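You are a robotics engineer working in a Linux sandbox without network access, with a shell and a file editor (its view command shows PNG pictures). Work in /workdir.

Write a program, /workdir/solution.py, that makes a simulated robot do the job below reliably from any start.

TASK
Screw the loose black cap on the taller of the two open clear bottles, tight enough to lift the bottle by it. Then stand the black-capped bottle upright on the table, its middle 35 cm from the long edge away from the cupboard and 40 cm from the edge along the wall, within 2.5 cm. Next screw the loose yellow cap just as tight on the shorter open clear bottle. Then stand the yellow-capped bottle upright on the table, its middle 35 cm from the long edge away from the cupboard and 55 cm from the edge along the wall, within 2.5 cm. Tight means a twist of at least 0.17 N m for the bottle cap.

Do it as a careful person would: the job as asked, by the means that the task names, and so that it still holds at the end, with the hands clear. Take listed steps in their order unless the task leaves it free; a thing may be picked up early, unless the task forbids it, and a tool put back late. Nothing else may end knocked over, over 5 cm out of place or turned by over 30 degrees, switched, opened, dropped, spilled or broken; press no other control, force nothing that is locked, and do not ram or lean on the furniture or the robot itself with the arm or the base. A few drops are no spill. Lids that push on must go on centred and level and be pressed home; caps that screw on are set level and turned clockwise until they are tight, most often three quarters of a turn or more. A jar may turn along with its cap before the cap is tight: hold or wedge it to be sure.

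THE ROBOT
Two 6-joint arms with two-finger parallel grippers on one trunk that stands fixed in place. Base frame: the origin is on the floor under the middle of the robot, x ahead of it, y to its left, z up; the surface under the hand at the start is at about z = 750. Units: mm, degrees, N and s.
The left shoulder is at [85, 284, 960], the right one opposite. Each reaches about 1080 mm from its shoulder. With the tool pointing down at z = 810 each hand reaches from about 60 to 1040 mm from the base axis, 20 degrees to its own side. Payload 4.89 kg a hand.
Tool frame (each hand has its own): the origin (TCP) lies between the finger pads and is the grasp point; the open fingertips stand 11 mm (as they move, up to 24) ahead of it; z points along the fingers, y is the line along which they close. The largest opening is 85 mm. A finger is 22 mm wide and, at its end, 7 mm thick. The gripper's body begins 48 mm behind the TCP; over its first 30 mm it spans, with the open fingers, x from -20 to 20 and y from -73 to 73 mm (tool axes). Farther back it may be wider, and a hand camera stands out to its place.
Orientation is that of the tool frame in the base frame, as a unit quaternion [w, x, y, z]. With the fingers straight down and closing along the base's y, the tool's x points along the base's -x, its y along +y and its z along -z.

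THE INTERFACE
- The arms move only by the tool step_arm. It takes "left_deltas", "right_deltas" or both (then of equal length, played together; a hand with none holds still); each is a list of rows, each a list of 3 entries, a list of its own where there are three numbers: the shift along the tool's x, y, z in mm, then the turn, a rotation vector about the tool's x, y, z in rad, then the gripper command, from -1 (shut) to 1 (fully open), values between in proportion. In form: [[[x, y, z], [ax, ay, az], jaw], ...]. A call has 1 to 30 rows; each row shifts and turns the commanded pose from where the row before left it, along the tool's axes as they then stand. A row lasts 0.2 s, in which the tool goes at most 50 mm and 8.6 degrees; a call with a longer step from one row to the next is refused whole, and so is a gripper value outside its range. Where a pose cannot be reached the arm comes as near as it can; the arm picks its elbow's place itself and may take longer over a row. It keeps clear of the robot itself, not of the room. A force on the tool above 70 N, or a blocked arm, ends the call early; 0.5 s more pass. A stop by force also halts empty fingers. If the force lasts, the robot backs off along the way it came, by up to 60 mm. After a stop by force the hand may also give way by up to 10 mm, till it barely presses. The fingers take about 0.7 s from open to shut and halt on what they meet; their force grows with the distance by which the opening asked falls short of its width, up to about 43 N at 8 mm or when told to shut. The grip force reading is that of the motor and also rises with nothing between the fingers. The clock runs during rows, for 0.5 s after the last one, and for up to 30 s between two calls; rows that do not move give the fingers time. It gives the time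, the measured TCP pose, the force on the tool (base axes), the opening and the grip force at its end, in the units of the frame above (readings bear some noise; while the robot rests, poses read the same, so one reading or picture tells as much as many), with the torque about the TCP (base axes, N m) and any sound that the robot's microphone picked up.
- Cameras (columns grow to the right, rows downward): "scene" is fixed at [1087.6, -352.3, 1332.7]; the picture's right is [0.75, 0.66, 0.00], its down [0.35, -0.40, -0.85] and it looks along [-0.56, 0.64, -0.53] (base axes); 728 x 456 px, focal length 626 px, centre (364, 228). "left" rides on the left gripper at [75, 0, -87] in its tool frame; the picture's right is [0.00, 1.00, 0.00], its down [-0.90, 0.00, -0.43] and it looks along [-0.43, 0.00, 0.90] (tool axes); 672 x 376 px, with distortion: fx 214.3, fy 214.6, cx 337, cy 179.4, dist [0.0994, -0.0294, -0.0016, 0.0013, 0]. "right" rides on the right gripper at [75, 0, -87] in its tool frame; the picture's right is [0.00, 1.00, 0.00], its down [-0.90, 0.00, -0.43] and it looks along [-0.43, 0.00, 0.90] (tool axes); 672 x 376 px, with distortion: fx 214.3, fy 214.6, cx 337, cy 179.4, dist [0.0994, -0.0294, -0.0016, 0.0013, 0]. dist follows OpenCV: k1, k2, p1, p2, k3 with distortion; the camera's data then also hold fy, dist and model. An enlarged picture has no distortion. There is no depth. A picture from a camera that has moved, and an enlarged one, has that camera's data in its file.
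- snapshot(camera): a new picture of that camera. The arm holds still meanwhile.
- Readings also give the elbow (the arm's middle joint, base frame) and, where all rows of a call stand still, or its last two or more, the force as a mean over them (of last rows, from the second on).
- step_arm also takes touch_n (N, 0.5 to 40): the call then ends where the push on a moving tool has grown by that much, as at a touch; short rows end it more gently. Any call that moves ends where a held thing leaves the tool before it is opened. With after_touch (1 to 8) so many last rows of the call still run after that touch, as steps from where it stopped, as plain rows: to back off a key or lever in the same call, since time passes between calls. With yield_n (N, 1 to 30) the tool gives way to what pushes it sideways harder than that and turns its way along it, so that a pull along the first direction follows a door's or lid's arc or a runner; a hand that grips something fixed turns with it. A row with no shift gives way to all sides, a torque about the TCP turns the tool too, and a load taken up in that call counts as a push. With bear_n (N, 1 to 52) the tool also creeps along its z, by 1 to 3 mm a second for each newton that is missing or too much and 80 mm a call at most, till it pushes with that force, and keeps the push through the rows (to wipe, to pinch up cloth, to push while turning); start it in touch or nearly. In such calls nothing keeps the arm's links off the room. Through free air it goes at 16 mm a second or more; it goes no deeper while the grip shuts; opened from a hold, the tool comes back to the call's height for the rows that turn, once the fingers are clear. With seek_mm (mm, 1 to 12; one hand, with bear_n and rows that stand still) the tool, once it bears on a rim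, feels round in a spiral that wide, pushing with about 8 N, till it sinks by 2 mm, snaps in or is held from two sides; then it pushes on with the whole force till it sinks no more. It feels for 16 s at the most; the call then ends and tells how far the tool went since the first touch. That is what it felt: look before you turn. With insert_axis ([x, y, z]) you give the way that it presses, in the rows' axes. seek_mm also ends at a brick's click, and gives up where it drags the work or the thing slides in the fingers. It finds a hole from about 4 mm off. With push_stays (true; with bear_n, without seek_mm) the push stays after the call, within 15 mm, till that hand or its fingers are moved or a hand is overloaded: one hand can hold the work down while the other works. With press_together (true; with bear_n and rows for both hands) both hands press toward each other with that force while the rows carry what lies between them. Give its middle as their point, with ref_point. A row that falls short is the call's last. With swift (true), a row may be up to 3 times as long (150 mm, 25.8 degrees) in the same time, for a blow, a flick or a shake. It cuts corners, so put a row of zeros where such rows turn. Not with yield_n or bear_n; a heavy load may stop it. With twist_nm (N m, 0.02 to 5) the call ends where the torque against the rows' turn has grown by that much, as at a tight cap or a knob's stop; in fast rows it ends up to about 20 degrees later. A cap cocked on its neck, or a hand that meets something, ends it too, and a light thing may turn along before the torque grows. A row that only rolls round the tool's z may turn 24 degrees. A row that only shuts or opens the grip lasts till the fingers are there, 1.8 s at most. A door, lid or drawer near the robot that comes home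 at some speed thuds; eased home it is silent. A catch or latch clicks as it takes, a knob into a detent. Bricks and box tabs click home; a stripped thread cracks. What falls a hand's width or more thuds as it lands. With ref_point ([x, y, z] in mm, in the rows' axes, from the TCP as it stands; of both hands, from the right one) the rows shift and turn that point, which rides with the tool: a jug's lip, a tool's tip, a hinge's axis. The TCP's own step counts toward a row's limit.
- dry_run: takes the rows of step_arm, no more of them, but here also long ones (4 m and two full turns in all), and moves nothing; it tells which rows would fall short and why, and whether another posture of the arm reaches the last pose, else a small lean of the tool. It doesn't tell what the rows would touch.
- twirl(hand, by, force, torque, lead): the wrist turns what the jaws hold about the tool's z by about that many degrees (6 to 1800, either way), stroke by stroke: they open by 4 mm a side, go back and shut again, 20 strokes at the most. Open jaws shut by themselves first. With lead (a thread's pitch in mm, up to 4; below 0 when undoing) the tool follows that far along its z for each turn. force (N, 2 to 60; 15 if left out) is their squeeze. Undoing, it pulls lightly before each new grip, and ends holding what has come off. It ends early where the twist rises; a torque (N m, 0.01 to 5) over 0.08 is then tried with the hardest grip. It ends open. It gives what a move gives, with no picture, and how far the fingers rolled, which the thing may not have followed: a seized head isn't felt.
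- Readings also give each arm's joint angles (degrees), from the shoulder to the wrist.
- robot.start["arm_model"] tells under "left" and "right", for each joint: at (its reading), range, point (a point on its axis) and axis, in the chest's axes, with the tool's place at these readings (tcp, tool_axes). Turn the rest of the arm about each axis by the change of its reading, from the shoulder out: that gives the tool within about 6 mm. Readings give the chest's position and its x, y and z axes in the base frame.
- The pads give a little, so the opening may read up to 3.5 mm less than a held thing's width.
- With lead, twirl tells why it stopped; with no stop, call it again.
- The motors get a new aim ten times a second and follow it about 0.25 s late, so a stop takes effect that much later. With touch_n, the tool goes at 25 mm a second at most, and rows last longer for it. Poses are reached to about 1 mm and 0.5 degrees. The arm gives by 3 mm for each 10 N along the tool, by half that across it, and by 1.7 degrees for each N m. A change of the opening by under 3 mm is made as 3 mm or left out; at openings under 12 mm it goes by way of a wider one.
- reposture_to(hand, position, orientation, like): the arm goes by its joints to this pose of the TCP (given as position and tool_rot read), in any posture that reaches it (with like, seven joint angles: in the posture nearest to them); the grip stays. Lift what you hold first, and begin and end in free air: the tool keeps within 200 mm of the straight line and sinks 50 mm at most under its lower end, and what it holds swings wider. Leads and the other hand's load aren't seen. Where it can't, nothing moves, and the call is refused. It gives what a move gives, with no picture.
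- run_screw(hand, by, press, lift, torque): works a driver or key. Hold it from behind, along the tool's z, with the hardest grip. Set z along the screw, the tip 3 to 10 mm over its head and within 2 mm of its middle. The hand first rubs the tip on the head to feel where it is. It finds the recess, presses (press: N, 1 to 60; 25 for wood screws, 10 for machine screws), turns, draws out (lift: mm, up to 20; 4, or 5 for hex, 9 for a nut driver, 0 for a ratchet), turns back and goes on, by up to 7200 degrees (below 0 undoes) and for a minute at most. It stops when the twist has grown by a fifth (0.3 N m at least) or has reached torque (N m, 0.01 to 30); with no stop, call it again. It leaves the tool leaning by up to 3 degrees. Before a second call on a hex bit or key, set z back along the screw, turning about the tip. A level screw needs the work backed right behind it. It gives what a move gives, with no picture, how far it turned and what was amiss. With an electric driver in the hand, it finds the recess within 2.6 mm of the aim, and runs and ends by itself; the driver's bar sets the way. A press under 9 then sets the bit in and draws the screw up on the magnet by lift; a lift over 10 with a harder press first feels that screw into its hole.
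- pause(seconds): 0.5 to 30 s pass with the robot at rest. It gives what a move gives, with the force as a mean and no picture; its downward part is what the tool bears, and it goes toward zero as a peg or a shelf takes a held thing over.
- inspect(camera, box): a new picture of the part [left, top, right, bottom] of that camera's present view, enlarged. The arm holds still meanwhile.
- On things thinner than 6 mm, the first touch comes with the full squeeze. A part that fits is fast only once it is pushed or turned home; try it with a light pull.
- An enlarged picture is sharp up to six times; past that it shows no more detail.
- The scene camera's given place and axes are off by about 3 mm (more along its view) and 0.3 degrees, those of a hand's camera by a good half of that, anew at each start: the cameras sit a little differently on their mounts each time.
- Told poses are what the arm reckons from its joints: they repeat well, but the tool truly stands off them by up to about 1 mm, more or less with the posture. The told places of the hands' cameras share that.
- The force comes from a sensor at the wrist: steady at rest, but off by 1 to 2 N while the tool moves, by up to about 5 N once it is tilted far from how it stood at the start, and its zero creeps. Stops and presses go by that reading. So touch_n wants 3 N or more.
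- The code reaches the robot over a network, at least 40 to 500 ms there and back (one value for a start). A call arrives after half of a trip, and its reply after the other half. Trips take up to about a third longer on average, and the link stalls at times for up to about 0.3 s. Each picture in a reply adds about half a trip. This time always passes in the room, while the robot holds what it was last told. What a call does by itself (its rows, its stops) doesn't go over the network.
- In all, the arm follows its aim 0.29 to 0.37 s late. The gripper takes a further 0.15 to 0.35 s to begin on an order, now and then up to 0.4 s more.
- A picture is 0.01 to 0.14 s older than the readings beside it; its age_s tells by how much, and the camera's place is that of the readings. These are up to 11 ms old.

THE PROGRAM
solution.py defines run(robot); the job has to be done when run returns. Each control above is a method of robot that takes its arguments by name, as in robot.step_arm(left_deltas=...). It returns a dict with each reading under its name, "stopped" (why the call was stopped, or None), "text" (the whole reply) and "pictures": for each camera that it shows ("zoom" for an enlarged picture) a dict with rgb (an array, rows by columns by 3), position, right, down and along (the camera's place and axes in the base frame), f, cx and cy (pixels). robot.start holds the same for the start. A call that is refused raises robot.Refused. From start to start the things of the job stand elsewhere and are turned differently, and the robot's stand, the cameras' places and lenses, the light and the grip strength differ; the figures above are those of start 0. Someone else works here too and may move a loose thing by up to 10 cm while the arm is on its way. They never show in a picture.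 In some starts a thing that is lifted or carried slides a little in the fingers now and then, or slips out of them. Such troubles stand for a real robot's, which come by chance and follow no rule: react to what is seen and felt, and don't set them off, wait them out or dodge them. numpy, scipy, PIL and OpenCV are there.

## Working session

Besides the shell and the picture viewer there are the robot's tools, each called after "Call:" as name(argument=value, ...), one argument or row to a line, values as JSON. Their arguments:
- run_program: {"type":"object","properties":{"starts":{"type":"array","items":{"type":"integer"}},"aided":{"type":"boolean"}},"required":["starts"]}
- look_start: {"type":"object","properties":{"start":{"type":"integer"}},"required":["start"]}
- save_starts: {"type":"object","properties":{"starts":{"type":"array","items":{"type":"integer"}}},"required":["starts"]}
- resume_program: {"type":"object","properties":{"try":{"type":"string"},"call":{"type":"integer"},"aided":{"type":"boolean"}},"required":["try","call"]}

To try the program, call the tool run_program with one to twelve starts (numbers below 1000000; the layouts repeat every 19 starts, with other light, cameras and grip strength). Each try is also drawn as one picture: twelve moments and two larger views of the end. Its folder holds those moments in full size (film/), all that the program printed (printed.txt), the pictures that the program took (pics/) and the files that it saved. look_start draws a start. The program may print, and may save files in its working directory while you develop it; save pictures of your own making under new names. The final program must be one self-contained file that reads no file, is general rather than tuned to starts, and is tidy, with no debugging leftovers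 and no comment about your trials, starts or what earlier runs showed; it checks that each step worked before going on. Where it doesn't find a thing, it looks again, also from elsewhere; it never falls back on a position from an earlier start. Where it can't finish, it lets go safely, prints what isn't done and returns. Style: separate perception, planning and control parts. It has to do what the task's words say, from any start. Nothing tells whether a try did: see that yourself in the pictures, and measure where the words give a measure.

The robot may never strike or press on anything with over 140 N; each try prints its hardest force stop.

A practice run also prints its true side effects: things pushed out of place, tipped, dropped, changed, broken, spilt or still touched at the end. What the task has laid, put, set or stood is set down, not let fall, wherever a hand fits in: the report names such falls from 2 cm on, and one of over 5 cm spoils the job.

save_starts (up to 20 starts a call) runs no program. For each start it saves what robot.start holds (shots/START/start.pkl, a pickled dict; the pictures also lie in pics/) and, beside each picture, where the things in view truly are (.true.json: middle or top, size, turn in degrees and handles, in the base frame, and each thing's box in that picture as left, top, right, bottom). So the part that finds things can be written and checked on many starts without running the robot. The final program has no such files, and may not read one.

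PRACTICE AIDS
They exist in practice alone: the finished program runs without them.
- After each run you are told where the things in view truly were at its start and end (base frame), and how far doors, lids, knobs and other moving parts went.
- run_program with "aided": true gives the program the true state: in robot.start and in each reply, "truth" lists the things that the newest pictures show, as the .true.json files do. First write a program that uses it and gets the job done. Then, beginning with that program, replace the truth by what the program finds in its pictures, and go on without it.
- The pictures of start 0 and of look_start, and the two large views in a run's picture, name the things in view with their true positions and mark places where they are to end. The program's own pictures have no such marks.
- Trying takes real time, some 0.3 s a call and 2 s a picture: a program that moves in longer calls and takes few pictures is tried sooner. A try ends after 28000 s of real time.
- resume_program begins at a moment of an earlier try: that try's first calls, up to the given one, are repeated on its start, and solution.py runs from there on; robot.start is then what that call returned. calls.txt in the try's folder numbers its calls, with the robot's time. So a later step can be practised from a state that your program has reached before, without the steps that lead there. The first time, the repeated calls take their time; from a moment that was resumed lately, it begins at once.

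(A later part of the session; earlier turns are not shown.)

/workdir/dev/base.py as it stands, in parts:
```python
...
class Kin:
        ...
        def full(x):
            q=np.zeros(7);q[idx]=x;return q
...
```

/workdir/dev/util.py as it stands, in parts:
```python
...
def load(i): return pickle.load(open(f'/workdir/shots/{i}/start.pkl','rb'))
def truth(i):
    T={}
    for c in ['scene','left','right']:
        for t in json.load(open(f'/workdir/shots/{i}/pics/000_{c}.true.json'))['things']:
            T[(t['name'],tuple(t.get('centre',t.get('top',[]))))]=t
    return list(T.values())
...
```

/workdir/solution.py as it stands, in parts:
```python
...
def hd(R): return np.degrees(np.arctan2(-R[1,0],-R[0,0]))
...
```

```bash
mkdir -p /workdir/src; cd /workdir/src; df -h /workdir | tail -1
cat > 00_head.py <<'EOF'
"""Screws the black and the yellow cap on two clear bottles and stands them at their places.

The right hand holds a bottle from the side. The left hand works from above: it
carries the bottles, fetches the caps and turns them. Units: mm, degrees, N, N m.
"""
from dataclasses import dataclass, field, replace

import cv2
import numpy as np
from scipy import ndimage, optimize
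from scipy.spatial.transform import Rotation

TABLE_Z = 750.0
UP = np.array([0.0, 0.0, 1.0])

CAP_RADIUS = 12.0
CAP_HEIGHT = 16.0
NECK_RADIUS = 9.5
NECK_HEIGHT = 15.0
THREAD_PITCH = 3.2
CAP_OVER_RIM = 4.0          # top of a tight cap over the bottle's rim


@dataclass(frozen=True)
class Item:
    """One bottle, its cap and its place (from the long edge, from the wall's edge)."""
    name: str
    radius: float
    height: float
    hold_height: float
    colour: str
    place: tuple


ITEMS = (Item("taller bottle", 20.0, 105.5, 42.0, "black", (350.0, 400.0)),
         Item("shorter bottle", 14.5, 70.0, 28.0, "yellow", (350.0, 550.0)))


class Setback(Exception):
    """A step did not work out; the job looks at the table again and plans anew."""


def direction(heading):
    """The level unit vector with this heading."""
    return np.array([np.cos(np.radians(heading)), np.sin(np.radians(heading)), 0.0])


def heading_of(vector):
    return float(np.degrees(np.arctan2(vector[1], vector[0])))


def wrapped(angle):
    return (angle + 180.0) % 360.0 - 180.0


def on_table(xy, height=0.0):
    return np.array([xy[0], xy[1], TABLE_Z + height])


def apart(a, b):
    """Level distance between two points."""
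    return float(np.hypot(a[0] - b[0], a[1] - b[1]))


def top_axes(heading, lean=0.0):
    """Tool axes with the fingers down, leaning toward the heading; the camera is behind."""
    ahead = direction(heading)
    z = ahead * np.sin(np.radians(lean)) - UP * np.cos(np.radians(lean))
    y = np.cross(UP, ahead)
    return np.column_stack([np.cross(y, z), y, z])


def side_axes(heading, dip):
    """Tool axes with the fingers toward the heading, dipping; the camera is on top."""
    return top_axes(heading + 180.0, dip - 90.0)


EOF
cat > 20_plan.py <<'EOF'
# --------------------------------------------------------------------------------------
# Planning
# --------------------------------------------------------------------------------------

HOLD_DIP = 20.0             # keeps the holding hand's body off the table
HOLD_BACK = 55.0            # where the holding hand comes down, short of the bottle
STROKE = 80.0               # the turning fingers stay clear of the holding hand's camera
CARRY_LIFT = 7.0
SIDE_POSTURE = (5.0, 45.0, 0.0, 100.0, 35.0, -50.0, -15.0)


class Arm:
    """The kinematics of one arm, from the robot's own model of it."""

    def __init__(self, start, side):
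        model = start["arm_model"][side]
        chest = np.array(start["chest position"], float)
        self.rest = np.array(model["at"], float)
        self.limits = np.array(model["range"], float)
        self.points = np.array(model["point"], float) + chest
        self.axes = np.array(model["axis"], float)
        self.tcp = np.array(model["tcp"], float) + chest
        self.tool = np.array(model["tool_axes"], float).T
        self.base = self.points[0]

    def forward(self, angles):
        """The TCP, the tool's axes and the Jacobian at these joint angles."""
        turns = Rotation.from_rotvec(self.axes * np.radians(angles - self.rest)[:, None]).as_matrix()
        rotation, shift, points, axes = np.eye(3), np.zeros(3), [], []
        for point, axis, turn in zip(self.points, self.axes, turns):
            points.append(rotation @ point + shift)
            axes.append(rotation @ axis)
            shift = shift + rotation @ (point - turn @ point)
            rotation = rotation @ turn
        tcp = rotation @ self.tcp + shift
        jacobian = np.hstack([np.cross(axes, tcp - np.array(points)), 300.0 * np.array(axes)]).T
        return tcp, rotation @ self.tool, jacobian

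    def solve(self, position, axes, near):
        """Joint angles for a pose, in the posture of `near`; None if it is no easy pose."""
        angles = np.array(near, float)
        for _ in range(40):
            tcp, tool, jacobian = self.forward(angles)
            error = np.r_[position - tcp, 300.0 * Rotation.from_matrix(axes @ tool.T).as_rotvec()]
            if np.linalg.norm(error) < 0.5:
                inside = (angles > self.limits[:, 0] + 8) & (angles < self.limits[:, 1] - 8)
                wrist = angles[5] * np.sign(near[5])
                easy = np.delete(inside, 2).all() and angles[3] > 26 and 28 < wrist < 152
                return angles if easy else None
            step = np.degrees(jacobian.T @ np.linalg.solve(jacobian @ jacobian.T + 25 * np.eye(6), error))
            angles += step * min(1.0, 20.0 / np.abs(step).max())
        return None

    def reaches_down(self, position, axes):
        """Whether a pose with the fingers about downward is easy to reach."""
        near = self.rest.copy()
        near[6] += self.axes[6, 2] * wrapped(heading_of(axes[:, 1]) - heading_of(self.tool[:, 1]))
        return self.solve(position, axes, near) is not None


def fingertip(opening):
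    """How far the fingertips stand ahead of the TCP; each swings on a 57 mm link."""
    return np.sqrt(57.0 ** 2 - ((opening - 12.6) / 2) ** 2) - 33.0


def hand_spheres(opening):
    """The hand's outline in the tool frame, as rows of x, y, z, radius."""
    tip, half = fingertip(opening), opening / 2
    spheres = [(0, 0, z, 41) for z in (-125, -150, -175, -200)] + [(0, 0, -245, 66)]
    spheres += [(0, y, z, 21) for y in (-24, 0, 24) for z in (-70, -95)]
    spheres += [(-43, y, z, 13) for y in (-8, 8) for z in (-97, -115)]
    spheres += [(80, 0, -104, 22), (55, 0, -118, 14)]
    for side in (-1, 1):
        spheres += [(x, side * (half + 5), tip - z, 7) for x in (-5, 5) for z in (6, 16, 26, 36)]
        knuckle, elbow = np.array([half + 17, tip - 52]), np.array([55 + opening / 10, -78])
        for y, z in np.linspace(knuckle, elbow, 4):
            spheres.append((0, side * y, z, 16))
    return np.array(spheres, float)


def placed(spheres, position, axes):
    """Spheres of the tool frame in the base frame."""
    return np.column_stack([position + spheres[:, :3] @ axes.T, spheres[:, 3]])


def bottle_columns(item, xy):
    return [(xy[0], xy[1], item.radius, item.height - NECK_HEIGHT),
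            (xy[0], xy[1], CAP_RADIUS, item.height + CAP_OVER_RIM)]


@dataclass
class Room:
    """What a hand must keep off: columns on the table (x, y, radius, height) and spheres."""
    columns: list = field(default_factory=list)
    spheres: np.ndarray = field(default_factory=lambda: np.zeros((0, 4)))

    def gaps(self, spheres, shifts):
        """The smallest gap to these spheres, for each of their shifts."""
        shifts = np.atleast_2d(shifts)
        centres, radii = spheres[None, :, :3] + shifts[:, None], spheres[:, 3]
        gap = np.full(len(shifts), 500.0)
        for x, y, radius, height in self.columns:
            beside = np.maximum(np.hypot(centres[..., 0] - x, centres[..., 1] - y) - radius, 0)
            above = np.maximum(centres[..., 2] - TABLE_Z - height, 0)
            gap = np.minimum(gap, (np.hypot(beside, above) - radii).min(1))
        for other in self.spheres:
            gap = np.minimum(gap, (np.linalg.norm(centres - other[:3], axis=2) - radii - other[3]).min(1))
        return gap

    def gap_along(self, spheres, path):
        """The smallest gap while the spheres are shifted along a polyline."""
        shifts = [np.linspace(a, b, int(np.linalg.norm(b - a) / 12) + 2) for a, b in zip(path, path[1:])]
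        return float(self.gaps(spheres, np.vstack(shifts)).min())


@dataclass
class Grip:
    """A way to take a thing: the tool's axes and the TCP, counted from the thing's foot."""
    axes: np.ndarray
    offset: np.ndarray
    opening: float

    def position(self, xy):
        return on_table(xy) + self.offset

    def spheres(self, xy):
        return placed(hand_spheres(self.opening), self.position(xy), self.axes)


def grip_from_above(heading, lean, tip_height, opening=46.0):
    """Takes an upright round thing, the middles of the fingertips at this height."""
    axes = top_axes(heading, lean)
    slant = np.tan(np.radians(lean))
    tips = UP * (tip_height + 6 * abs(slant)) + direction(heading) * 6 * slant
    return Grip(axes, tips - fingertip(2 * CAP_RADIUS) * axes[:, 2], opening)


def grip_from_side(item, heading):
    offset = UP * item.hold_height - 6.0 * direction(heading)
    return Grip(side_axes(heading, HOLD_DIP), offset, 2 * item.radius + 30.0)


class Planner:
    """Chooses grips, paths and the spot where a bottle is held."""

    def __init__(self, start):
        self.top, self.holder = Arm(start, "left"), Arm(start, "right")

    def grips_from_above(self, places, tip_height, room, leans, headings=range(-120, 121, 15)):
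        """The grips that reach all these places and are clear at them, the best first."""
        outward = heading_of(on_table(places[-1]) - self.top.base)
        ranked = []
        for lean in leans:
            for heading in headings:
                grip = grip_from_above(heading, lean, tip_height)
                gap = min(room.gap_along(grip.spheres(xy), [0 * UP, 130 * UP]) for xy in places)
                if gap > 4:
                    cost = lean - 2 * min(gap, 30) + 0.05 * abs(wrapped(heading - outward))
                    ranked.append((cost, len(ranked), grip))
        for _, _, grip in sorted(ranked):
            if all(self.top.reaches_down(grip.position(xy) + lift * UP, grip.axes)
                   for xy in places for lift in (0, 60)):
                yield grip

    def cap_grip(self, xy, room):
        return next(self.grips_from_above([xy], 3.0, room, (0,)), None)

    def carry(self, item, origin, target, room, table):
        """A grip on the bottle's top and a path for its foot, low over the table."""
        body = np.array([(*on_table((0, 0), z), item.radius + 2)
                         for z in np.arange(CARRY_LIFT, item.height, 12.0)])
        ends = [np.r_[origin[:2], 0.0], np.r_[target[:2], 0.0]]
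        vias = [np.r_[xy, 0.0] for xy in table.spots(40.0)]
        vias.sort(key=lambda via: apart(via, origin) + apart(via, target))
        tip_height = item.height - 10.0
        for grip in self.grips_from_above([origin, target], tip_height, room, (0, 10, 20, 30)):
            spheres = np.vstack([body, grip.spheres((0, 0))])
            wanted = min(25.0, room.gaps(spheres, ends).min() - 3.0)
            for path in [ends] + [[ends[0], via, ends[1]] for via in vias[:80]]:
                if (room.gap_along(spheres, path) >= wanted
                        and self.top.reaches_down(grip.position(path[1]), grip.axes)):
                    return grip, path
        return None

    def hold(self, item, xy, cap_xy, room):
        """The heading from which a bottle at xy can be held and capped, or None."""
        outward = heading_of(on_table(xy) - self.holder.base)
        with_cap = replace(room, columns=room.columns + [(*cap_xy, CAP_RADIUS, CAP_HEIGHT)])
        for heading in outward + np.array([10, 0, 20, -10, 30, -20]):
            grip = grip_from_side(item, heading)
            back = -HOLD_BACK * direction(heading)
            way_in = [back + 140 * UP, back, 0 * UP]
            if room.gap_along(grip.spheres(xy), way_in) < 20:
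                continue
            if with_cap.gap_along(grip.spheres(xy), way_in) < 12:
                continue
            if any(self.holder.solve(grip.position(xy) + shift, grip.axes, SIDE_POSTURE) is None
                   for shift in way_in):
                continue
            turning = [grip_from_above(heading + side * STROKE / 2, 0, item.height - 10) for side in (-1, 0, 1)]
            if not all(room.gaps(g.spheres(xy), 0 * UP)[0] > 12
                       and self.top.reaches_down(g.position(xy) + 60 * UP, g.axes) for g in turning):
                continue
            busy = Room(room.columns + bottle_columns(item, xy), grip.spheres(xy))
            pick = self.cap_grip(cap_xy, busy)
            if pick and busy.gap_along(pick.spheres(cap_xy), [0 * UP, 130 * UP]) > 20:
                return float(heading)
        return None

    def work_spot(self, item, xy, cap_xy, room, table):
        """The nearest free spot to which the bottle can be carried to be held and capped."""
        with_cap = replace(room, columns=room.columns + [(*cap_xy, CAP_RADIUS, CAP_HEIGHT)])
        foot = np.array([(*on_table((0, 0)), item.radius)])
        for spot in sorted(table.spots(30.0), key=lambda s: apart(s, xy)):
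            near = [spot + 12 * direction(a)[:2] for a in (0, 120, 240)]
            if (apart(spot, xy) > 30 and table.margin(spot) > 130
                    and with_cap.gaps(foot, np.r_[spot, 0])[0] > 50
                    and all(self.hold(item, s, cap_xy, room) is not None for s in near)
                    and self.carry(item, xy, spot, with_cap, table)):
                return spot
        return None


EOF
cat > ../dev/t_plan.py <<'EOF'
import sys,time; sys.path.insert(0,'/workdir/dev')
from util import *
exec(open('/workdir/src/00_head.py').read()+open('/workdir/src/10_table.py').read()+open('/workdir/src/20_plan.py').read())
for i in range(19):
    s=load(i); T=truth(i); P=Planner(s)
    g=lambda n:[np.array(t['centre'][:2]) for t in T if t['name']==n and (n!='bottle cap' or t['centre'][2]<770)]
    caps=sorted(g('bottle cap'),key=lambda c:-c[1]); bots=[g('large travel bottle')[0],g('small travel bottle')[0]]
    table=Table(caps[0]+[-120,370],0.)
    out=[]
    for k,item in enumerate(ITEMS):
        t0=time.time()
        room=Room(bottle_columns(ITEMS[1-k],bots[1-k])+([(*caps[1],12,16)] if k==0 else [])+[(*table.place((360,800)),23,35)])
        h=P.hold(item,bots[k],caps[k],room); xy=bots[k]
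        if h is None:
            xy=P.work_spot(item,xy,caps[k],room,table); h=P.hold(item,xy,caps[k],room); out.append(f'{bots[k]}->{xy}')
        goal=table.place(item.place); c=P.carry(item,xy,goal,room,table); bots[k]=goal
        out.append('H %.0f carry lean %.0f head %.0f n%d t%.1f |'%(h,np.degrees(np.arccos(-c[0].axes[2,2])),heading_of(c[0].axes[:,1])-90,len(c[1]),time.time()-t0))
    print(i,*out)
EOF
cat > 10_table.py <<'EOF'
@dataclass
class Table:
    """The corner of the robot's edge and the wall's edge, and the heading across the table."""
    corner: np.ndarray
    heading: float

    def place(self, distances):
        """The point at these distances from the long edge and from the wall's edge."""
        return self.corner + (distances[0] * direction(self.heading)
                              + distances[1] * direction(self.heading - 90))[:2]

    def margin(self, xy):
        """The distance to the nearer of the two edges."""
        return min((xy - self.corner) @ direction(self.heading + turn)[:2] for turn in (0, -90))

    def spots(self, pitch):
        """A grid over the part of the table where both hands work."""
        return [self.place((across, along)) for across in np.arange(60, 401, pitch)
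                for along in np.arange(200, 801, pitch)]


EOF
python3 ../dev/t_plan.py
```

```text
/dev/vda        252G  1.5G   80G   2% /
0 [853. 219.]->[740. -90.] H 36 carry lean 0 head -15 n3 t2.9 | H 43 carry lean 0 head -15 n2 t0.1 |
1 H 51 carry lean 0 head -15 n2 t0.1 | H 37 carry lean 0 head -30 n2 t0.1 |
2 [694. 219.]->[800. 210.] H 50 carry lean 0 head -15 n2 t0.6 | H 41 carry lean 0 head -15 n2 t0.1 |
3 [701. 175.]->[770. 190.] H 71 carry lean 0 head -15 n2 t0.7 | [829. -73.]->[800. -50.] H 37 carry lean 10 head -30 n2 t0.4 |
4 [883. 234.]->[820. 180.] H 58 carry lean 10 head -15 n2 t0.7 | [877.  51.]->[850.  90.] H 43 carry lean 10 head -15 n2 t0.6 |
5 H 73 carry lean 0 head -15 n2 t0.1 | H 38 carry lean 0 head -30 n2 t0.1 |
6 H 71 carry lean 0 head -15 n2 t0.1 | H 39 carry lean 10 head -30 n2 t0.1 |
7 [771. 157.]->[770. 190.] H 71 carry lean 0 head -15 n2 t0.3 | H 39 carry lean 10 head -30 n2 t0.1 |
8 H 57 carry lean 10 head -15 n2 t0.1 | [789. -89.]->[760. -80.] H 36 carry lean 20 head -30 n2 t0.5 |
9 H 50 carry lean 0 head -15 n2 t0.1 | H 38 carry lean 0 head -15 n2 t0.1 |
10 [750. 165.]->[710. -20.] H 42 carry lean 0 head -15 n3 t1.8 | H 42 carry lean 10 head -30 n2 t0.1 |
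11 H 21 carry lean 0 head -15 n2 t0.1 | H 43 carry lean 0 head -15 n2 t0.1 |
12 H 61 carry lean 0 head -15 n2 t0.1 | H 40 carry lean 0 head -15 n2 t0.1 |
13 [802.  95.]->[800. 130.] H 47 carry lean 0 head -15 n2 t0.2 | H 37 carry lean 10 head -30 n2 t0.1 |
14 [781. 130.]->[860. 130.] H 15 carry lean 0 head -15 n2 t0.8 | H 54 carry lean 10 head -30 n2 t0.2 |
15 H 47 carry lean 10 head -15 n2 t0.1 | [840. -41.]->[820.   0.] H 39 carry lean 10 head -15 n2 t0.5 |
16 [718. 196.]->[830. 190.] H 48 carry lean 0 head -15 n2 t1.3 | H 37 carry lean 10 head -30 n2 t0.1 |
17 H 62 carry lean 0 head -15 n2 t0.1 | H 40 carry lean 10 head -30 n2 t0.1 |
18 [822. 240.]->[830. 210.] H 49 carry lean 0 head -15 n2 t0.2 | H 40 carry lean 0 head -15 n2 t0.1 |
```

```bash
cd /workdir/src
cat > 30_ctrl.py <<'EOF'
# --------------------------------------------------------------------------------------
# Control
# --------------------------------------------------------------------------------------

class Link:
    """The robot's controls, with the newest readings."""

    def __init__(self, robot):
        self.robot = robot
        self.readings = robot.start

    def act(self, control, **arguments):
        try:
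            self.readings = getattr(self.robot, control)(**arguments)
        except self.robot.Refused as refusal:
            raise Setback(f"{control} was refused: {refusal}") from refusal
        return self.readings


class Hand:
    """Moves and readings of one hand, in the base frame."""

    def __init__(self, link, side):
        self.link, self.side = link, side
        self.jaw = 1.0

    def reading(self, name):
        return np.array(self.link.readings[f"{self.side}_{name}"], float)

    @property
    def position(self):
        return self.reading("position")

    @property
    def axes(self):
        return Rotation.from_quat(np.roll(self.reading("tool_rot"), -1)).as_matrix()

    @property
    def width(self):
        return float(self.reading("gripper_width"))

    def holds(self, diameter):
        return self.jaw == -1 and diameter - 4.5 < self.width < diameter + 2.5

    def play(self, steps, **options):
        """Plays (shift, turn) steps; tells whether they were stopped early."""
        rows = [[[float(v) for v in shift], [float(v) for v in turn], self.jaw] for shift, turn in steps]
        for first in range(0, len(rows), 30):
            if self.link.act("step_arm", **{f"{self.side}_deltas": rows[first:first + 30]}, **options)["stopped"]:
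                return True
        return False

    def steps_to(self, position, axes, stride):
        start, way = self.axes, position - self.position
        turn = Rotation.from_matrix(start.T @ axes).as_rotvec()
        count = int(max(np.linalg.norm(way) / stride, np.degrees(np.linalg.norm(turn)) / 8)) + 1
        return [((start @ Rotation.from_rotvec(turn * k / count).as_matrix()).T @ way / count, turn / count)
                for k in range(count)]

    def move(self, position, axes=None, stride=40.0):
        """Goes straight to a pose through free air."""
        axes = self.axes if axes is None else axes
        for _ in range(2):
            if self.play(self.steps_to(position, axes, stride)):
                raise Setback(f"the {self.side} hand was stopped on its way")
            if np.linalg.norm(position - self.position) < 2.5:
                return
        raise Setback(f"the {self.side} hand did not get where it was sent")

    def feel(self, position, axes, force=4.0, stride=3.0):
        """Goes slowly toward a pose; tells whether something was touched on the way."""
        return self.play(self.steps_to(position, axes, stride), touch_n=force)

    def set_opening(self, opening):
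        """The opening for the moves to come."""
        self.jaw = float(np.clip(opening / 42.5 - 1, -1, 1))

    def open_to(self, opening):
        self.set_opening(opening)
        self.play([(0 * UP, 0 * UP)])

    def shut(self):
        self.open_to(0.0)

    def twist(self):
        """The torque that works against a clockwise turn, at rest."""
        return float(np.mean([self.link.act("pause", seconds=0.5)[f"{self.side}_torque"][2] for _ in range(2)]))


EOF
cat > ../dev/job_aided.py <<'EOF'
import pickle
class Rec:
    def __init__(s,robot):
        s.robot=robot; s.Refused=robot.Refused; s.start=robot.start; s.meta=[]; s.n=0; s.last=robot.start; s.tag=''
    def __getattr__(s,name):
        def f(**k):
            r=getattr(s.robot,name)(**k); s.n+=1
            if 'left_position' in r:
                s.last=r
                ex=[l for l in r['text'].split('\n') if not l.startswith(('left_','right_','chest','time_s','left joints','right joints')) and 'as much as was asked' not in l and 'amount asked' not in l and 'sank and bears' not in l]
                if ex: print('  !',s.n,r['time_s'],name,ex,r['left_position'],r['left_gripper_width'],r['right_gripper_width'])
            for c,p in r.get('pictures',{}).items():
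                s.meta.append(dict(n=s.n,tag=s.tag,camera=k['camera'],kind=c,cam={a:b for a,b in p.items() if a!='rgb'},truth=r.get('truth'),read={a:b for a,b in s.last.items() if a.startswith(('left','right','time'))}))
            return r
        return f
class Job:
    def __init__(s,rec):
        s.rec=rec; s.link=Link(rec); s.L=Hand(s.link,'left'); s.R=Hand(s.link,'right'); s.P=Planner(rec.start)
        s.bot={}; s.cap={}; s.capped=set(); s.full={}
    def pic(s,cam,tag,at=None,zoom=3):
        s.rec.tag=tag
        if at is None: r=s.rec.snapshot(camera=cam)
        else:
            if isinstance(at,list): box=at
            else:
                if cam=='scene': c=s.rec.start['pictures']['scene']; W,Hh=728,456
                else:
                    h=s.L if cam=='left' else s.R; A=h.axes; c=dict(s.rec.start['pictures'][cam]); W,Hh=672,376
                    c.update(position=h.position+A@[75,0,-87],right=A[:,1],down=A@[-.9026,0,-.4305],along=A@[-.4305,0,.9026])
                d=at-c['position']; u=c['cx']+c['f']*(d@c['right'])/(d@c['along']); v=c['cy']+c['f']*(d@c['down'])/(d@c['along'])
                w,hh=W/zoom,Hh/zoom; u=np.clip(u-w/2,0,W-w); v=np.clip(v-hh/2,0,Hh-hh); box=[int(u),int(v),int(u+w),int(v+hh)]
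            r=s.rec.inspect(camera=cam,box=box)
        for t in r['truth']:
            if 'centre' not in t: continue
            c=np.array(t['centre'])
            key=None
            if t['name']=='large travel bottle': key=('b',0)
            if t['name']=='small travel bottle': key=('b',1)
            if t['name']=='bottle cap' and s.cap and not (c[1]<-250 and c[2]>825):
                key=('c',int(np.argmin([np.linalg.norm(s.full[('c',k)][0]-c) for k in (0,1)])))
            if key:
                old=s.full.get(key); s.full[key]=(c,t['tilt'])
                (s.bot if key[0]=='b' else s.cap)[key[1]]=c[:2].astype(float)
        return r
    def state(s,tag,k):
        h=s.L; rel=lambda key:(np.round(h.axes.T@(s.full[key][0]-h.position),1).tolist(),s.full[key][1])
        print(s.rec.n,tag,'t',s.link.readings['time_s'],'bottle',s.full[('b',k)],'cap',s.full[('c',k)],'rel',rel(('b',k)),rel(('c',k)),'w',h.width,s.R.width)
    def survey(s):
        L,R=s.L,s.R
        L.move(np.array([520,340,1020.]),top_axes(-15,15))
        p=np.array([540,-280,980.]); A=side_axes(50,40); q=s.P.holder.solve(p,A,SIDE_POSTURE)
        s.link.act('reposture_to',hand='right',position=p.tolist(),orientation=np.roll(Rotation.from_matrix(A).as_quat(),1).tolist(),like=q.tolist())
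        T=s.pic('left','survey')['truth']+s.pic('right','survey')['truth']+s.pic('scene','survey')['truth']
        caps=sorted({tuple(t['centre']) for t in T if t['name']=='bottle cap' and t['centre'][2]<770},key=lambda c:-c[1])
        for k in (0,1): s.cap[k]=np.array(caps[k][:2]); s.full[('c',k)]=(np.array(caps[k]),0)
        s.table=Table(s.cap[0]+[-120,370],0.)
        for cam in ('left','right'):
            for box in ([40,20,376,208],[296,20,632,208]): s.pic(cam,'survey',box)
        L.move(np.array([560,60,1000.]),top_axes(10,20)); s.pic('left','survey')
        for box in ([40,20,376,208],[296,20,632,208]): s.pic('left','survey',box)
    def room(s,k,bottle=False,cap=False):
        cols=bottle_columns(ITEMS[1-k],s.bot[1-k])+[(*s.table.place((360,800)),23,35)]
        if 1-k not in s.capped: cols.append((*s.cap[1-k],12,16))
        if bottle: cols+=bottle_columns(ITEMS[k],s.bot[k])
        if cap and k not in s.capped: cols.append((*s.cap[k],12,16))
        return Room(cols)
    def over(s,p,A,z=200):
        L=s.L; z=max(TABLE_Z+z,p[2])
        if L.position[2]<z-3: L.move(np.r_[L.position[:2],z])
        L.move(np.r_[p[:2],z],A); L.move(p,A)
    def look(s,d,k,h,grip,tag,up):
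        for _ in range(3):
            xy=d[k].copy(); s.over(grip.position(xy)+up*UP,grip.axes); s.pic('left',tag); s.pic('left',tag,on_table(xy,h),2.5)
            if apart(xy,d[k])<4: return
            print(s.rec.n,'MOVED',tag,xy,d[k])
    def carry(s,k,to):
        L=s.L; item=ITEMS[k]
        grip,path=s.P.carry(item,s.bot[k],to,s.room(k,cap=True),s.table); L.set_opening(grip.opening)
        s.look(s.bot,k,item.height*.6,grip,'bottle',40)
        grip,path=s.P.carry(item,s.bot[k],to,s.room(k,cap=True),s.table)
        p=grip.position(s.bot[k]); L.move(p+22*UP,grip.axes)
        if L.feel(p,grip.axes): print('touched')
        L.shut(); s.pic('left','gripped',on_table(s.bot[k],item.height*.8),2); s.state('gripped',k)
        L.move(p+CARRY_LIFT*UP,grip.axes,3)
        for v in path[1:]: L.move(grip.position(v)+CARRY_LIFT*UP,grip.axes,14)
        s.pic('left','carried',on_table(to,item.height*.8),2); s.state('carried',k)
        t=L.feel(grip.position(to)-6*UP,grip.axes,3.5,1.5); print('  down',t,L.position-grip.position(to))
        L.open_to(L.width+8); L.open_to(46); L.move(L.position+50*UP,None,12); s.pic('left','placed',on_table(to,item.height*.6),2); s.state('placed',k)
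    def capit(s,k):
        L,R=s.L,s.R; item=ITEMS[k]
        H=s.P.hold(item,s.bot[k],s.cap[k],s.room(k))
        if H is None:
            s.carry(k,s.P.work_spot(item,s.bot[k],s.cap[k],s.room(k),s.table)); H=s.P.hold(item,s.bot[k],s.cap[k],s.room(k))
        L.move(np.r_[L.position[:2],1000.]); L.move(np.r_[s.bot[k]+[-30,130],1020.],top_axes(0))
        g=grip_from_side(item,H); R.set_opening(g.opening); back=-HOLD_BACK*direction(H)
        xy=s.bot[k].copy()
        R.move(g.position(xy)+back+150*UP,g.axes); R.move(g.position(xy)+back+20*UP,g.axes,25); R.move(g.position(xy)+back,g.axes,8)
        s.pic('right','hold'); s.pic('right','hold',on_table(xy,item.height/2),1.8)
        if apart(xy,s.bot[k])>4:
            print('MOVED hold',xy,s.bot[k]); R.move(R.position+170*UP); return s.capit(k)
        R.move(g.position(xy),g.axes,10); R.shut()
        A=top_axes(H+STROKE/2); L.set_opening(46)
        rim=on_table(xy,item.height)
        s.over(rim+70*UP,A,230); s.pic('left','neck',rim,4); s.pic('right','held'); s.state('held',k)
        pick=s.P.cap_grip(s.cap[k],Room(s.room(k,bottle=True).columns,g.spheres(xy)))
        s.look(s.cap,k,8,pick,'cap',120)
        pick=s.P.cap_grip(s.cap[k],Room(s.room(k,bottle=True).columns,g.spheres(xy)))
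        p=pick.position(s.cap[k]); L.move(p+25*UP,pick.axes,25); s.pic('left','cap low',on_table(s.cap[k],8),4)
        if L.feel(pick.position(s.cap[k]),pick.axes): print('touched')
        L.shut(); s.pic('left','cap gripped',on_table(s.cap[k],8),4); s.state('cap gripped',k)
        rim=on_table(s.bot[k],item.height); h=pick.offset[2]
        s.over(rim+(h+35)*UP,A,item.height+h+50); s.pic('left','cap over',L.position-35*UP,3); s.state('cap over',k)
        L.move(rim+(h+6)*UP,A,8); s.pic('right','cap near'); s.state('cap near',k)
        t=L.feel(rim+(h-14)*UP,A,4,2); print('  touch',t,L.position-rim-h*UP)
        if L.position[2]-rim[2]-h>-6:
            L.play([(0*UP,0*UP)]*3,bear_n=6,seek_mm=4); print('  seek',L.position-rim-h*UP)
        s.pic('right','seated'); s.state('seated',k)
        c=L.position; zero=L.twist(); total=0; hd=lambda:heading_of(L.axes[:,1])
        for st in range(10):
            h0=hd(); stop=L.play([(UP*(THREAD_PITCH*4/360+.03),UP*np.radians(4))]*int(STROKE/4),twist_nm=.15)
            tw=L.twist()-zero; log=[round(tw,2)]
            if tw>.1:
                for j in range(15):
                    if tw>.33: break
                    L.play([(0*UP,UP*np.radians(2))]); tw=L.twist()-zero; log.append(round(tw,2))
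            total+=wrapped(h0-hd()); print('  stroke',round(total),stop,log,L.position-c,L.reading('wrist_force'))
            L.open_to(32)
            if tw>.33: break
            L.move(c,A); L.shut(); zero=L.twist()
        s.capped.add(k)
        L.open_to(46); L.move(L.position+60*UP,None,15); s.pic('left','capped',rim,4); s.pic('right','capped')
        R.open_to(g.opening); R.move(g.position(xy)+back,g.axes,12); s.pic('right','released'); s.state('released',k)
        R.move(R.position+170*UP); R.move(np.array([540,-280,980.]),side_axes(50,40))
def run(robot):
    rec=Rec(robot); J=Job(rec)
    try:
        J.survey()
        for k in (0,1):
            J.capit(k); J.carry(k,J.table.place(ITEMS[k].place))
    except Setback as e:
        print('SETBACK',e); rec.pause(seconds=2)
        for c in ('left','right','scene'): r=J.pic(c,'setback')
        J.state('setback',k); print(r['truth'][:4])
    finally:
        pickle.dump(rec.meta,open('meta.pkl','wb'))
EOF
cat 00_head.py 10_table.py 20_plan.py 30_ctrl.py ../dev/job_aided.py > ../solution.py
```

```text
(no output)
```

Call:
run_program(
  starts=[1,2],
  aided=true,
)

```text
start 1: the program ran to its end; ended at 421 s after 280 calls; force stops 0; side effects: none; picture: runs/006_start1/film.png
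truly, at the start (base frame, mm): large travel bottle middle [754.0, 178.0, 803.0], turned -127.0 degrees; table top top [950.0, -25.0, 750.0], turned 0.0 degrees; small travel bottle middle [803.0, -40.0, 785.0], turned -16.0 degrees; bottle cap middle [600.0, 230.0, 758.0], turned 0.0 degrees; white spray button middle [949.0, 446.0, 859.0], slid to -0.0 (shut 0.0, open 5.0); bottle cap middle [600.0, 60.0, 758.0], turned 0.0 degrees; spray hood middle [949.0, 446.0, 856.0], turned -25.0 degrees; spray top middle [949.0, 446.0, 803.0], turned -25.0 degrees; slim spray bottle middle [949.0, 446.0, 795.0], turned -25.0 degrees; jar lid middle [840.0, -200.0, 779.0], turned 0.0 degrees; travel jar middle [840.0, -200.0, 766.0], turned 0.0 degrees; bottle cap middle [850.0, -330.0, 831.0], turned -85.0 degrees
truly, at the end (base frame, mm): large travel bottle middle [829.0, 199.0, 803.0], turned -130.0 degrees; table top top [950.0, -25.0, 750.0], turned 0.0 degrees; small travel bottle middle [803.0, -40.0, 785.0], turned -16.0 degrees; bottle cap middle [803.0, -40.0, 816.0], turned 107.0 degrees; jar lid middle [840.0, -200.0, 779.0], turned 0.0 degrees; travel jar middle [840.0, -200.0, 766.0], turned 0.0 degrees; bottle cap middle [829.0, 199.0, 851.0], turned 111.0 degrees; sponge middle [970.0, -200.0, 766.0]; dosing cup middle [1045.0, -80.0, 774.0], turned -70.0 degrees; medium travel bottle middle [850.0, -330.0, 793.0], turned -85.0 degrees; bottle cap middle [940.0, -335.0, 831.0], turned -95.0 degrees; medium travel bottle middle [940.0, -335.0, 793.0], turned -95.0 degrees; funnel middle [1045.0, -320.0, 787.0], turned 110.0 degrees
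truly, parts that move: white spray button slides from 0 (shut) to 5 (open) mm: -0 at the start, -0 to -0 on the way, -0 at the end; kitchen scale tare button slides from 0 (shut) to 2 (open) mm: -0 at the start, -0 to -0 on the way, -0 at the end; blue spray button slides from 0 (shut) to 5 (open) mm: -0 at the start, -0 to -0 on the way, -0 at the end; soap pump slides from 0 (shut) to 11 (open) mm: -0 at the start, -0 to -0 on the way, -0 at the end; pump swivel turns from 0 (shut) to 360 (open) degrees: 0 at the start, 0 to 0 on the way, 0 at the end
.1 70.1
166 held t 245.8 bottle (array([803., -40., 785.]), 0) cap (array([600.,  60., 758.]), 0) rel ([-1.1, 0.5, 105.5], 0) ([-53.4, 220.8, 131.7], 0) w 46.1 28.3
176 cap gripped t 260.5 bottle (array([803., -40., 785.]), 0) cap (array([600.,  60., 758.]), 0) rel ([-225.9, 15.1, -7.8], 0) ([-0.1, -0.2, 18.6], 0) w 24.0 28.3
180 cap over t 267.6 bottle (array([803., -40., 785.]), 0) cap (array([600.,  60., 758.]), 0) rel ([0.4, 0.8, 96.5], 0) ([-51.6, 220.9, 124.3], 0) w 24.0 28.3
182 cap near t 269.6 bottle (array([803., -40., 785.]), 0) cap (array([802., -39., 834.]), 0) rel ([0.1, -0.7, 68.1], 0) ([-0.8, 0.7, 19.1], 0) w 24.0 28.3
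  touch True [-0.8         0.          0.88571608]
  ! 184 275.9 step_arm ['the left tool went since the first touch: [0.8, 0.2, -9.5]'] [803.2, -39.9, 838.0] 24.0 28.3
  seek [ 0.2         0.1        -8.71428392]
185 seated t 275.9 bottle (array([803., -40., 785.]), 1) cap (array([803., -39., 819.]), 1) rel ([-0.2, 0.3, 53.0], 1) ([-1.0, 0.4, 19.0], 1) w 24.0 28.3
  stroke 80 False [0.02] [ 0.  -0.1 -0.7] [-0.7  1.   2.1]
  stroke 160 False [0.03] [-0.5  0.  -0.3] [ 0.4 -0.8  3.6]
  stroke 240 False [0.01] [-0.1  0.2 -0.5] [ 1.4 -1.4  1.8]
  stroke 319 False [0.02] [ 0.1 -0.6  0.4] [-0.1  0.3  3.5]
  stroke 346 True [-0.14] [ 0.  -0.4 -0.1] [0.5 0.8 0.2]
  stroke 348 True [-0.16] [ 0.  -0.3 -0.1] [0.4 0.2 0.5]
  stroke 350 True [-0.21] [ 0.1 -0.3 -0.1] [0.1 0.4 0.4]
  stroke 352 True [-0.22] [ 0.1 -0.3 -0.1] [-0.6  0.5  1. ]
  stroke 354 True [-0.23] [ 0.1 -0.4  0. ] [ 0.2  0.3 -0.2]
  stroke 356 True [-0.23] [ 0.1 -0.3  0. ] [0.2 1.1 0.7]
274 released t 413.4 bottle (array([803., -40., 785.]), 0) cap (array([803., -40., 816.]), 0) rel ([-0.3, -0.2, 113.0], 0) ([-0.2, -0.2, 82.0], 0) w 46.1 58.8
SETBACK the right hand did not get where it was sent
280 setback t 416.7 bottle (array([803., -40., 785.]), 0) cap (array([803., -40., 816.]), 0) rel ([-2.9, -7.8, 136.9], 0) ([-2.2, -6.5, 105.9], 0) w 47.5 58.8
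[{'name': 'large travel bottle', 'centre': [829.0, 199.0, 803.0], 'size': [40.0, 40.0, 106.0], 'yaw': -130.0, 'tilt': 0, 'foot_top_z': [750.0, 855.0]}, {'name': 'table top', 'top': [950.0, -25.0, 750.0], 'size': [890.0, 1210.0], 'yaw': 0.0}, {'name': 'small travel bottle', 'centre': [803.0, -40.0, 785.0], 'size': [29.0, 29.0, 70.0], 'yaw': -16.0, 'tilt': 0, 'foot_top_z': [750.0, 820.0]}, {'name': 'bottle cap', 'centre': [803.0, -40.0, 816.0], 'size': [24.0, 24.0, 16.0], 'yaw': 107.0, 'tilt': 0, 'foot_top_z': [808.0, 824.0]}]

start 2: the program ran to its end; ended at 417 s after 309 calls; force stops 0; side effects: none; picture: runs/006_start2/film.png
truly, at the start (base frame, mm): large travel bottle middle [694.0, 219.0, 803.0], turned -116.0 degrees; table top top [1000.0, 25.0, 750.0], turned 0.0 degrees; small travel bottle middle [724.0, -21.0, 785.0], turned -159.0 degrees; bottle cap middle [650.0, 280.0, 758.0], turned 0.0 degrees; bottle cap middle [650.0, 110.0, 758.0], turned 0.0 degrees; bottle cap middle [900.0, -280.0, 831.0], turned -85.0 degrees; jar lid middle [890.0, -150.0, 779.0], turned 0.0 degrees; travel jar middle [890.0, -150.0, 766.0], turned 0.0 degrees; medium travel bottle middle [900.0, -280.0, 793.0], turned -85.0 degrees
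truly, at the end (base frame, mm): large travel bottle middle [879.0, 250.0, 803.0], turned -118.0 degrees; table top top [1000.0, 25.0, 750.0], turned 0.0 degrees; small travel bottle middle [880.0, 100.0, 785.0], turned -158.0 degrees; bottle cap middle [880.0, 100.0, 816.0], turned 110.0 degrees; bottle cap middle [879.0, 250.0, 851.0], turned 108.0 degrees; jar lid middle [890.0, -150.0, 779.0], turned 0.0 degrees; dosing cup middle [1095.0, -30.0, 774.0], turned -70.0 degrees; travel jar middle [890.0, -150.0, 766.0], turned 0.0 degrees; sponge middle [1020.0, -150.0, 766.0]; bottle cap middle [900.0, -280.0, 831.0], turned -85.0 degrees; medium travel bottle middle [900.0, -280.0, 793.0], turned -85.0 degrees; bottle cap middle [990.0, -285.0, 831.0], turned -95.0 degrees; medium travel bottle middle [990.0, -285.0, 793.0], turned -95.0 degrees; slim spray bottle middle [999.0, 496.0, 795.0], turned -25.0 degrees; blue spray button middle [1061.0, 486.0, 874.0], slid to -0.0 (shut 0.0, open 5.0); spray top middle [1061.0, 486.0, 811.0], turned 20.0 degrees
truly, parts that move: kitchen scale tare button slides from 0 (shut) to 2 (open) mm: -0 at the start, -0 to -0 on the way, -0 at the end; white spray button slides from 0 (shut) to 5 (open) mm: -0 at the start, -0 to -0 on the way, -0 at the end; blue spray button slides from 0 (shut) to 5 (open) mm: -0 at the start, -0 to -0 on the way, -0 at the end; soap pump slides from 0 (shut) to 11 (open) mm: -0 at the start, -0 to -0 on the way, -0 at the end; pump swivel turns from 0 (shut) to 360 (open) degrees: 0 at the start, 0 to 0 on the way, 0 at the end
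, 17.9], 0) w 23.9 70.3
163 carried t 213.9 bottle (array([880., 250., 810.]), 0) cap (array([880., 250., 858.]), 0) rel ([-0.2, 0.1, 66.6], 0) ([-0.2, -0.0, 18.6], 0) w 23.9 70.3
  down True [-0.6         0.1        -0.41428392]
168 placed t 220.6 bottle (array([879., 250., 803.]), 0) cap (array([879., 250., 851.]), 0) rel ([0.7, -1.2, 115.5], 0) ([0.9, -0.8, 67.5], 0) w 46.0 70.3
181 held t 237.2 bottle (array([723., -20., 785.]), 0) cap (array([650., 110., 758.]), 0) rel ([-2.1, 1.4, 104.9], 0) ([-118.5, 94.9, 130.6], 0) w 46.0 27.9
191 cap gripped t 249.3 bottle (array([723., -20., 785.]), 0) cap (array([650., 110., 758.]), 0) rel ([-127.8, -76.4, -8.8], 0) ([0.2, -0.2, 18.8], 0) w 23.9 27.9
195 cap over t 255.3 bottle (array([723., -20., 785.]), 0) cap (array([723., -20., 863.]), 0) rel ([-0.0, 0.2, 97.1], 0) ([-0.1, 0.3, 19.1], 0) w 23.9 27.9
197 cap near t 257.0 bottle (array([723., -20., 785.]), 0) cap (array([722., -20., 834.]), 0) rel ([0.2, -1.0, 67.4], 0) ([0.3, 0.0, 18.4], 0) w 23.9 27.9
  touch True [ 0.3        -0.1        -9.41428392]
199 seated t 259.9 bottle (array([723., -20., 785.]), 0) cap (array([723., -20., 819.]), 0) rel ([-0.2, 0.3, 52.3], 0) ([-0.1, 0.3, 18.3], 0) w 23.9 27.9
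  stroke 80 False [0.04] [ 0.2 -0.1 -0.4] [-0.5  0.   3.4]
  stroke 160 False [0.0] [ 0.2  0.1 -1.4] [-0.5 -0.3  3.2]
  stroke 240 False [0.03] [ 0.5 -0.1 -1.6] [-0.2  0.   2.6]
  stroke 321 False [0.04] [ 0.3  0.  -0.2] [-0.6  0.3  4.8]
  stroke 347 True [-0.13] [ 0.1 -0.2 -1.7] [-0.5  0.2  0.1]
  stroke 351 True [-0.16] [ 0.  -0.4 -0.6] [-0.2  0.   0.1]
  stroke 352 True [-0.19] [-0.1  0.   0.4] [-0.7 -0.4  0.1]
  stroke 354 True [-0.24] [-0.1 -0.3 -0.6] [-0.5 -0.3 -0.1]
  stroke 355 True [-0.21] [-0.1 -0.5 -0.4] [-0.4  0.2  0. ]
  stroke 357 True [-0.17] [ 0.2  0.2 -0.1] [-0.9  0.1  0. ]
288 released t 386.8 bottle (array([723., -20., 785.]), 0) cap (array([723., -20., 816.]), 0) rel ([-0.4, 0.1, 112.1], 0) ([-0.2, 0.1, 81.1], 0) w 46.0 58.8
301 gripped t 404.9 bottle (array([723., -20., 785.]), 0) cap (array([723., -20., 816.]), 0) rel ([-0.2, 0.1, 49.1], 0) ([-0.2, 0.1, 18.1], 0) w 23.9 58.8
304 carried t 410.1 bottle (array([880.,  99., 791.]), 1) cap (array([723., -20., 816.]), 0) rel ([-0.7, -0.2, 48.3], 1) ([120.3, -155.9, 24.4], 0) w 23.9 58.8
  down True [-0.1         0.          0.18571608]
309 placed t 416.6 bottle (array([880., 100., 785.]), 0) cap (array([723., -20., 816.]), 0) rel ([-0.6, -0.7, 98.4], 0) ([120.2, -157.1, 67.7], 0) w 46.0 58.8
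```

```bash
cd /workdir/src
python3 - <<'EOF'
p='../dev/job_aided.py'; s=open(p).read()
s=s.replace("            if tw>.1:\n","            if tw>.1 or stop:\n")
s=s.replace("        R.open_to(g.opening); R.move(g.position(xy)+back,g.axes,12)","        L.move(np.r_[L.position[:2],1000.]); L.move(np.r_[s.bot[k]+[-30,170],1020.],top_axes(0))\n        R.open_to(g.opening); R.move(g.position(xy)+back,g.axes,12)")
s=s.replace("s.bot[k]+[-30,130]","s.bot[k]+[-30,170]")
s=s.replace("import pickle\n","import pickle,builtins\nLOG=[]\ndef print(*a): LOG.append(' '.join(str(x) for x in a))\nnp.set_printoptions(precision=1,suppress=True)\n")
s=s.replace("        pickle.dump(rec.meta","        open('log.txt','w').write('\\n'.join(LOG)+'\\n'); builtins.print([l[:90] for l in LOG if 'MOVED' in l or 'SETBACK' in l])\n        pickle.dump(rec.meta")
s=s.replace("s.pic('left','cap over',L.position-35*UP,3); s.state","s.pic('left','cap over',L.position-35*UP,3); s.fresh(k); s.state")
s=s.replace("    def state(s,tag,k):","    def fresh(s,k): s.pic('scene','fresh',s.L.position-20*UP,4)\n    def state(s,tag,k):")
open(p,'w').write(s)
EOF
cat 00_head.py 10_table.py 20_plan.py 30_ctrl.py ../dev/job_aided.py > ../solution.py
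```

```text
(no output)
```

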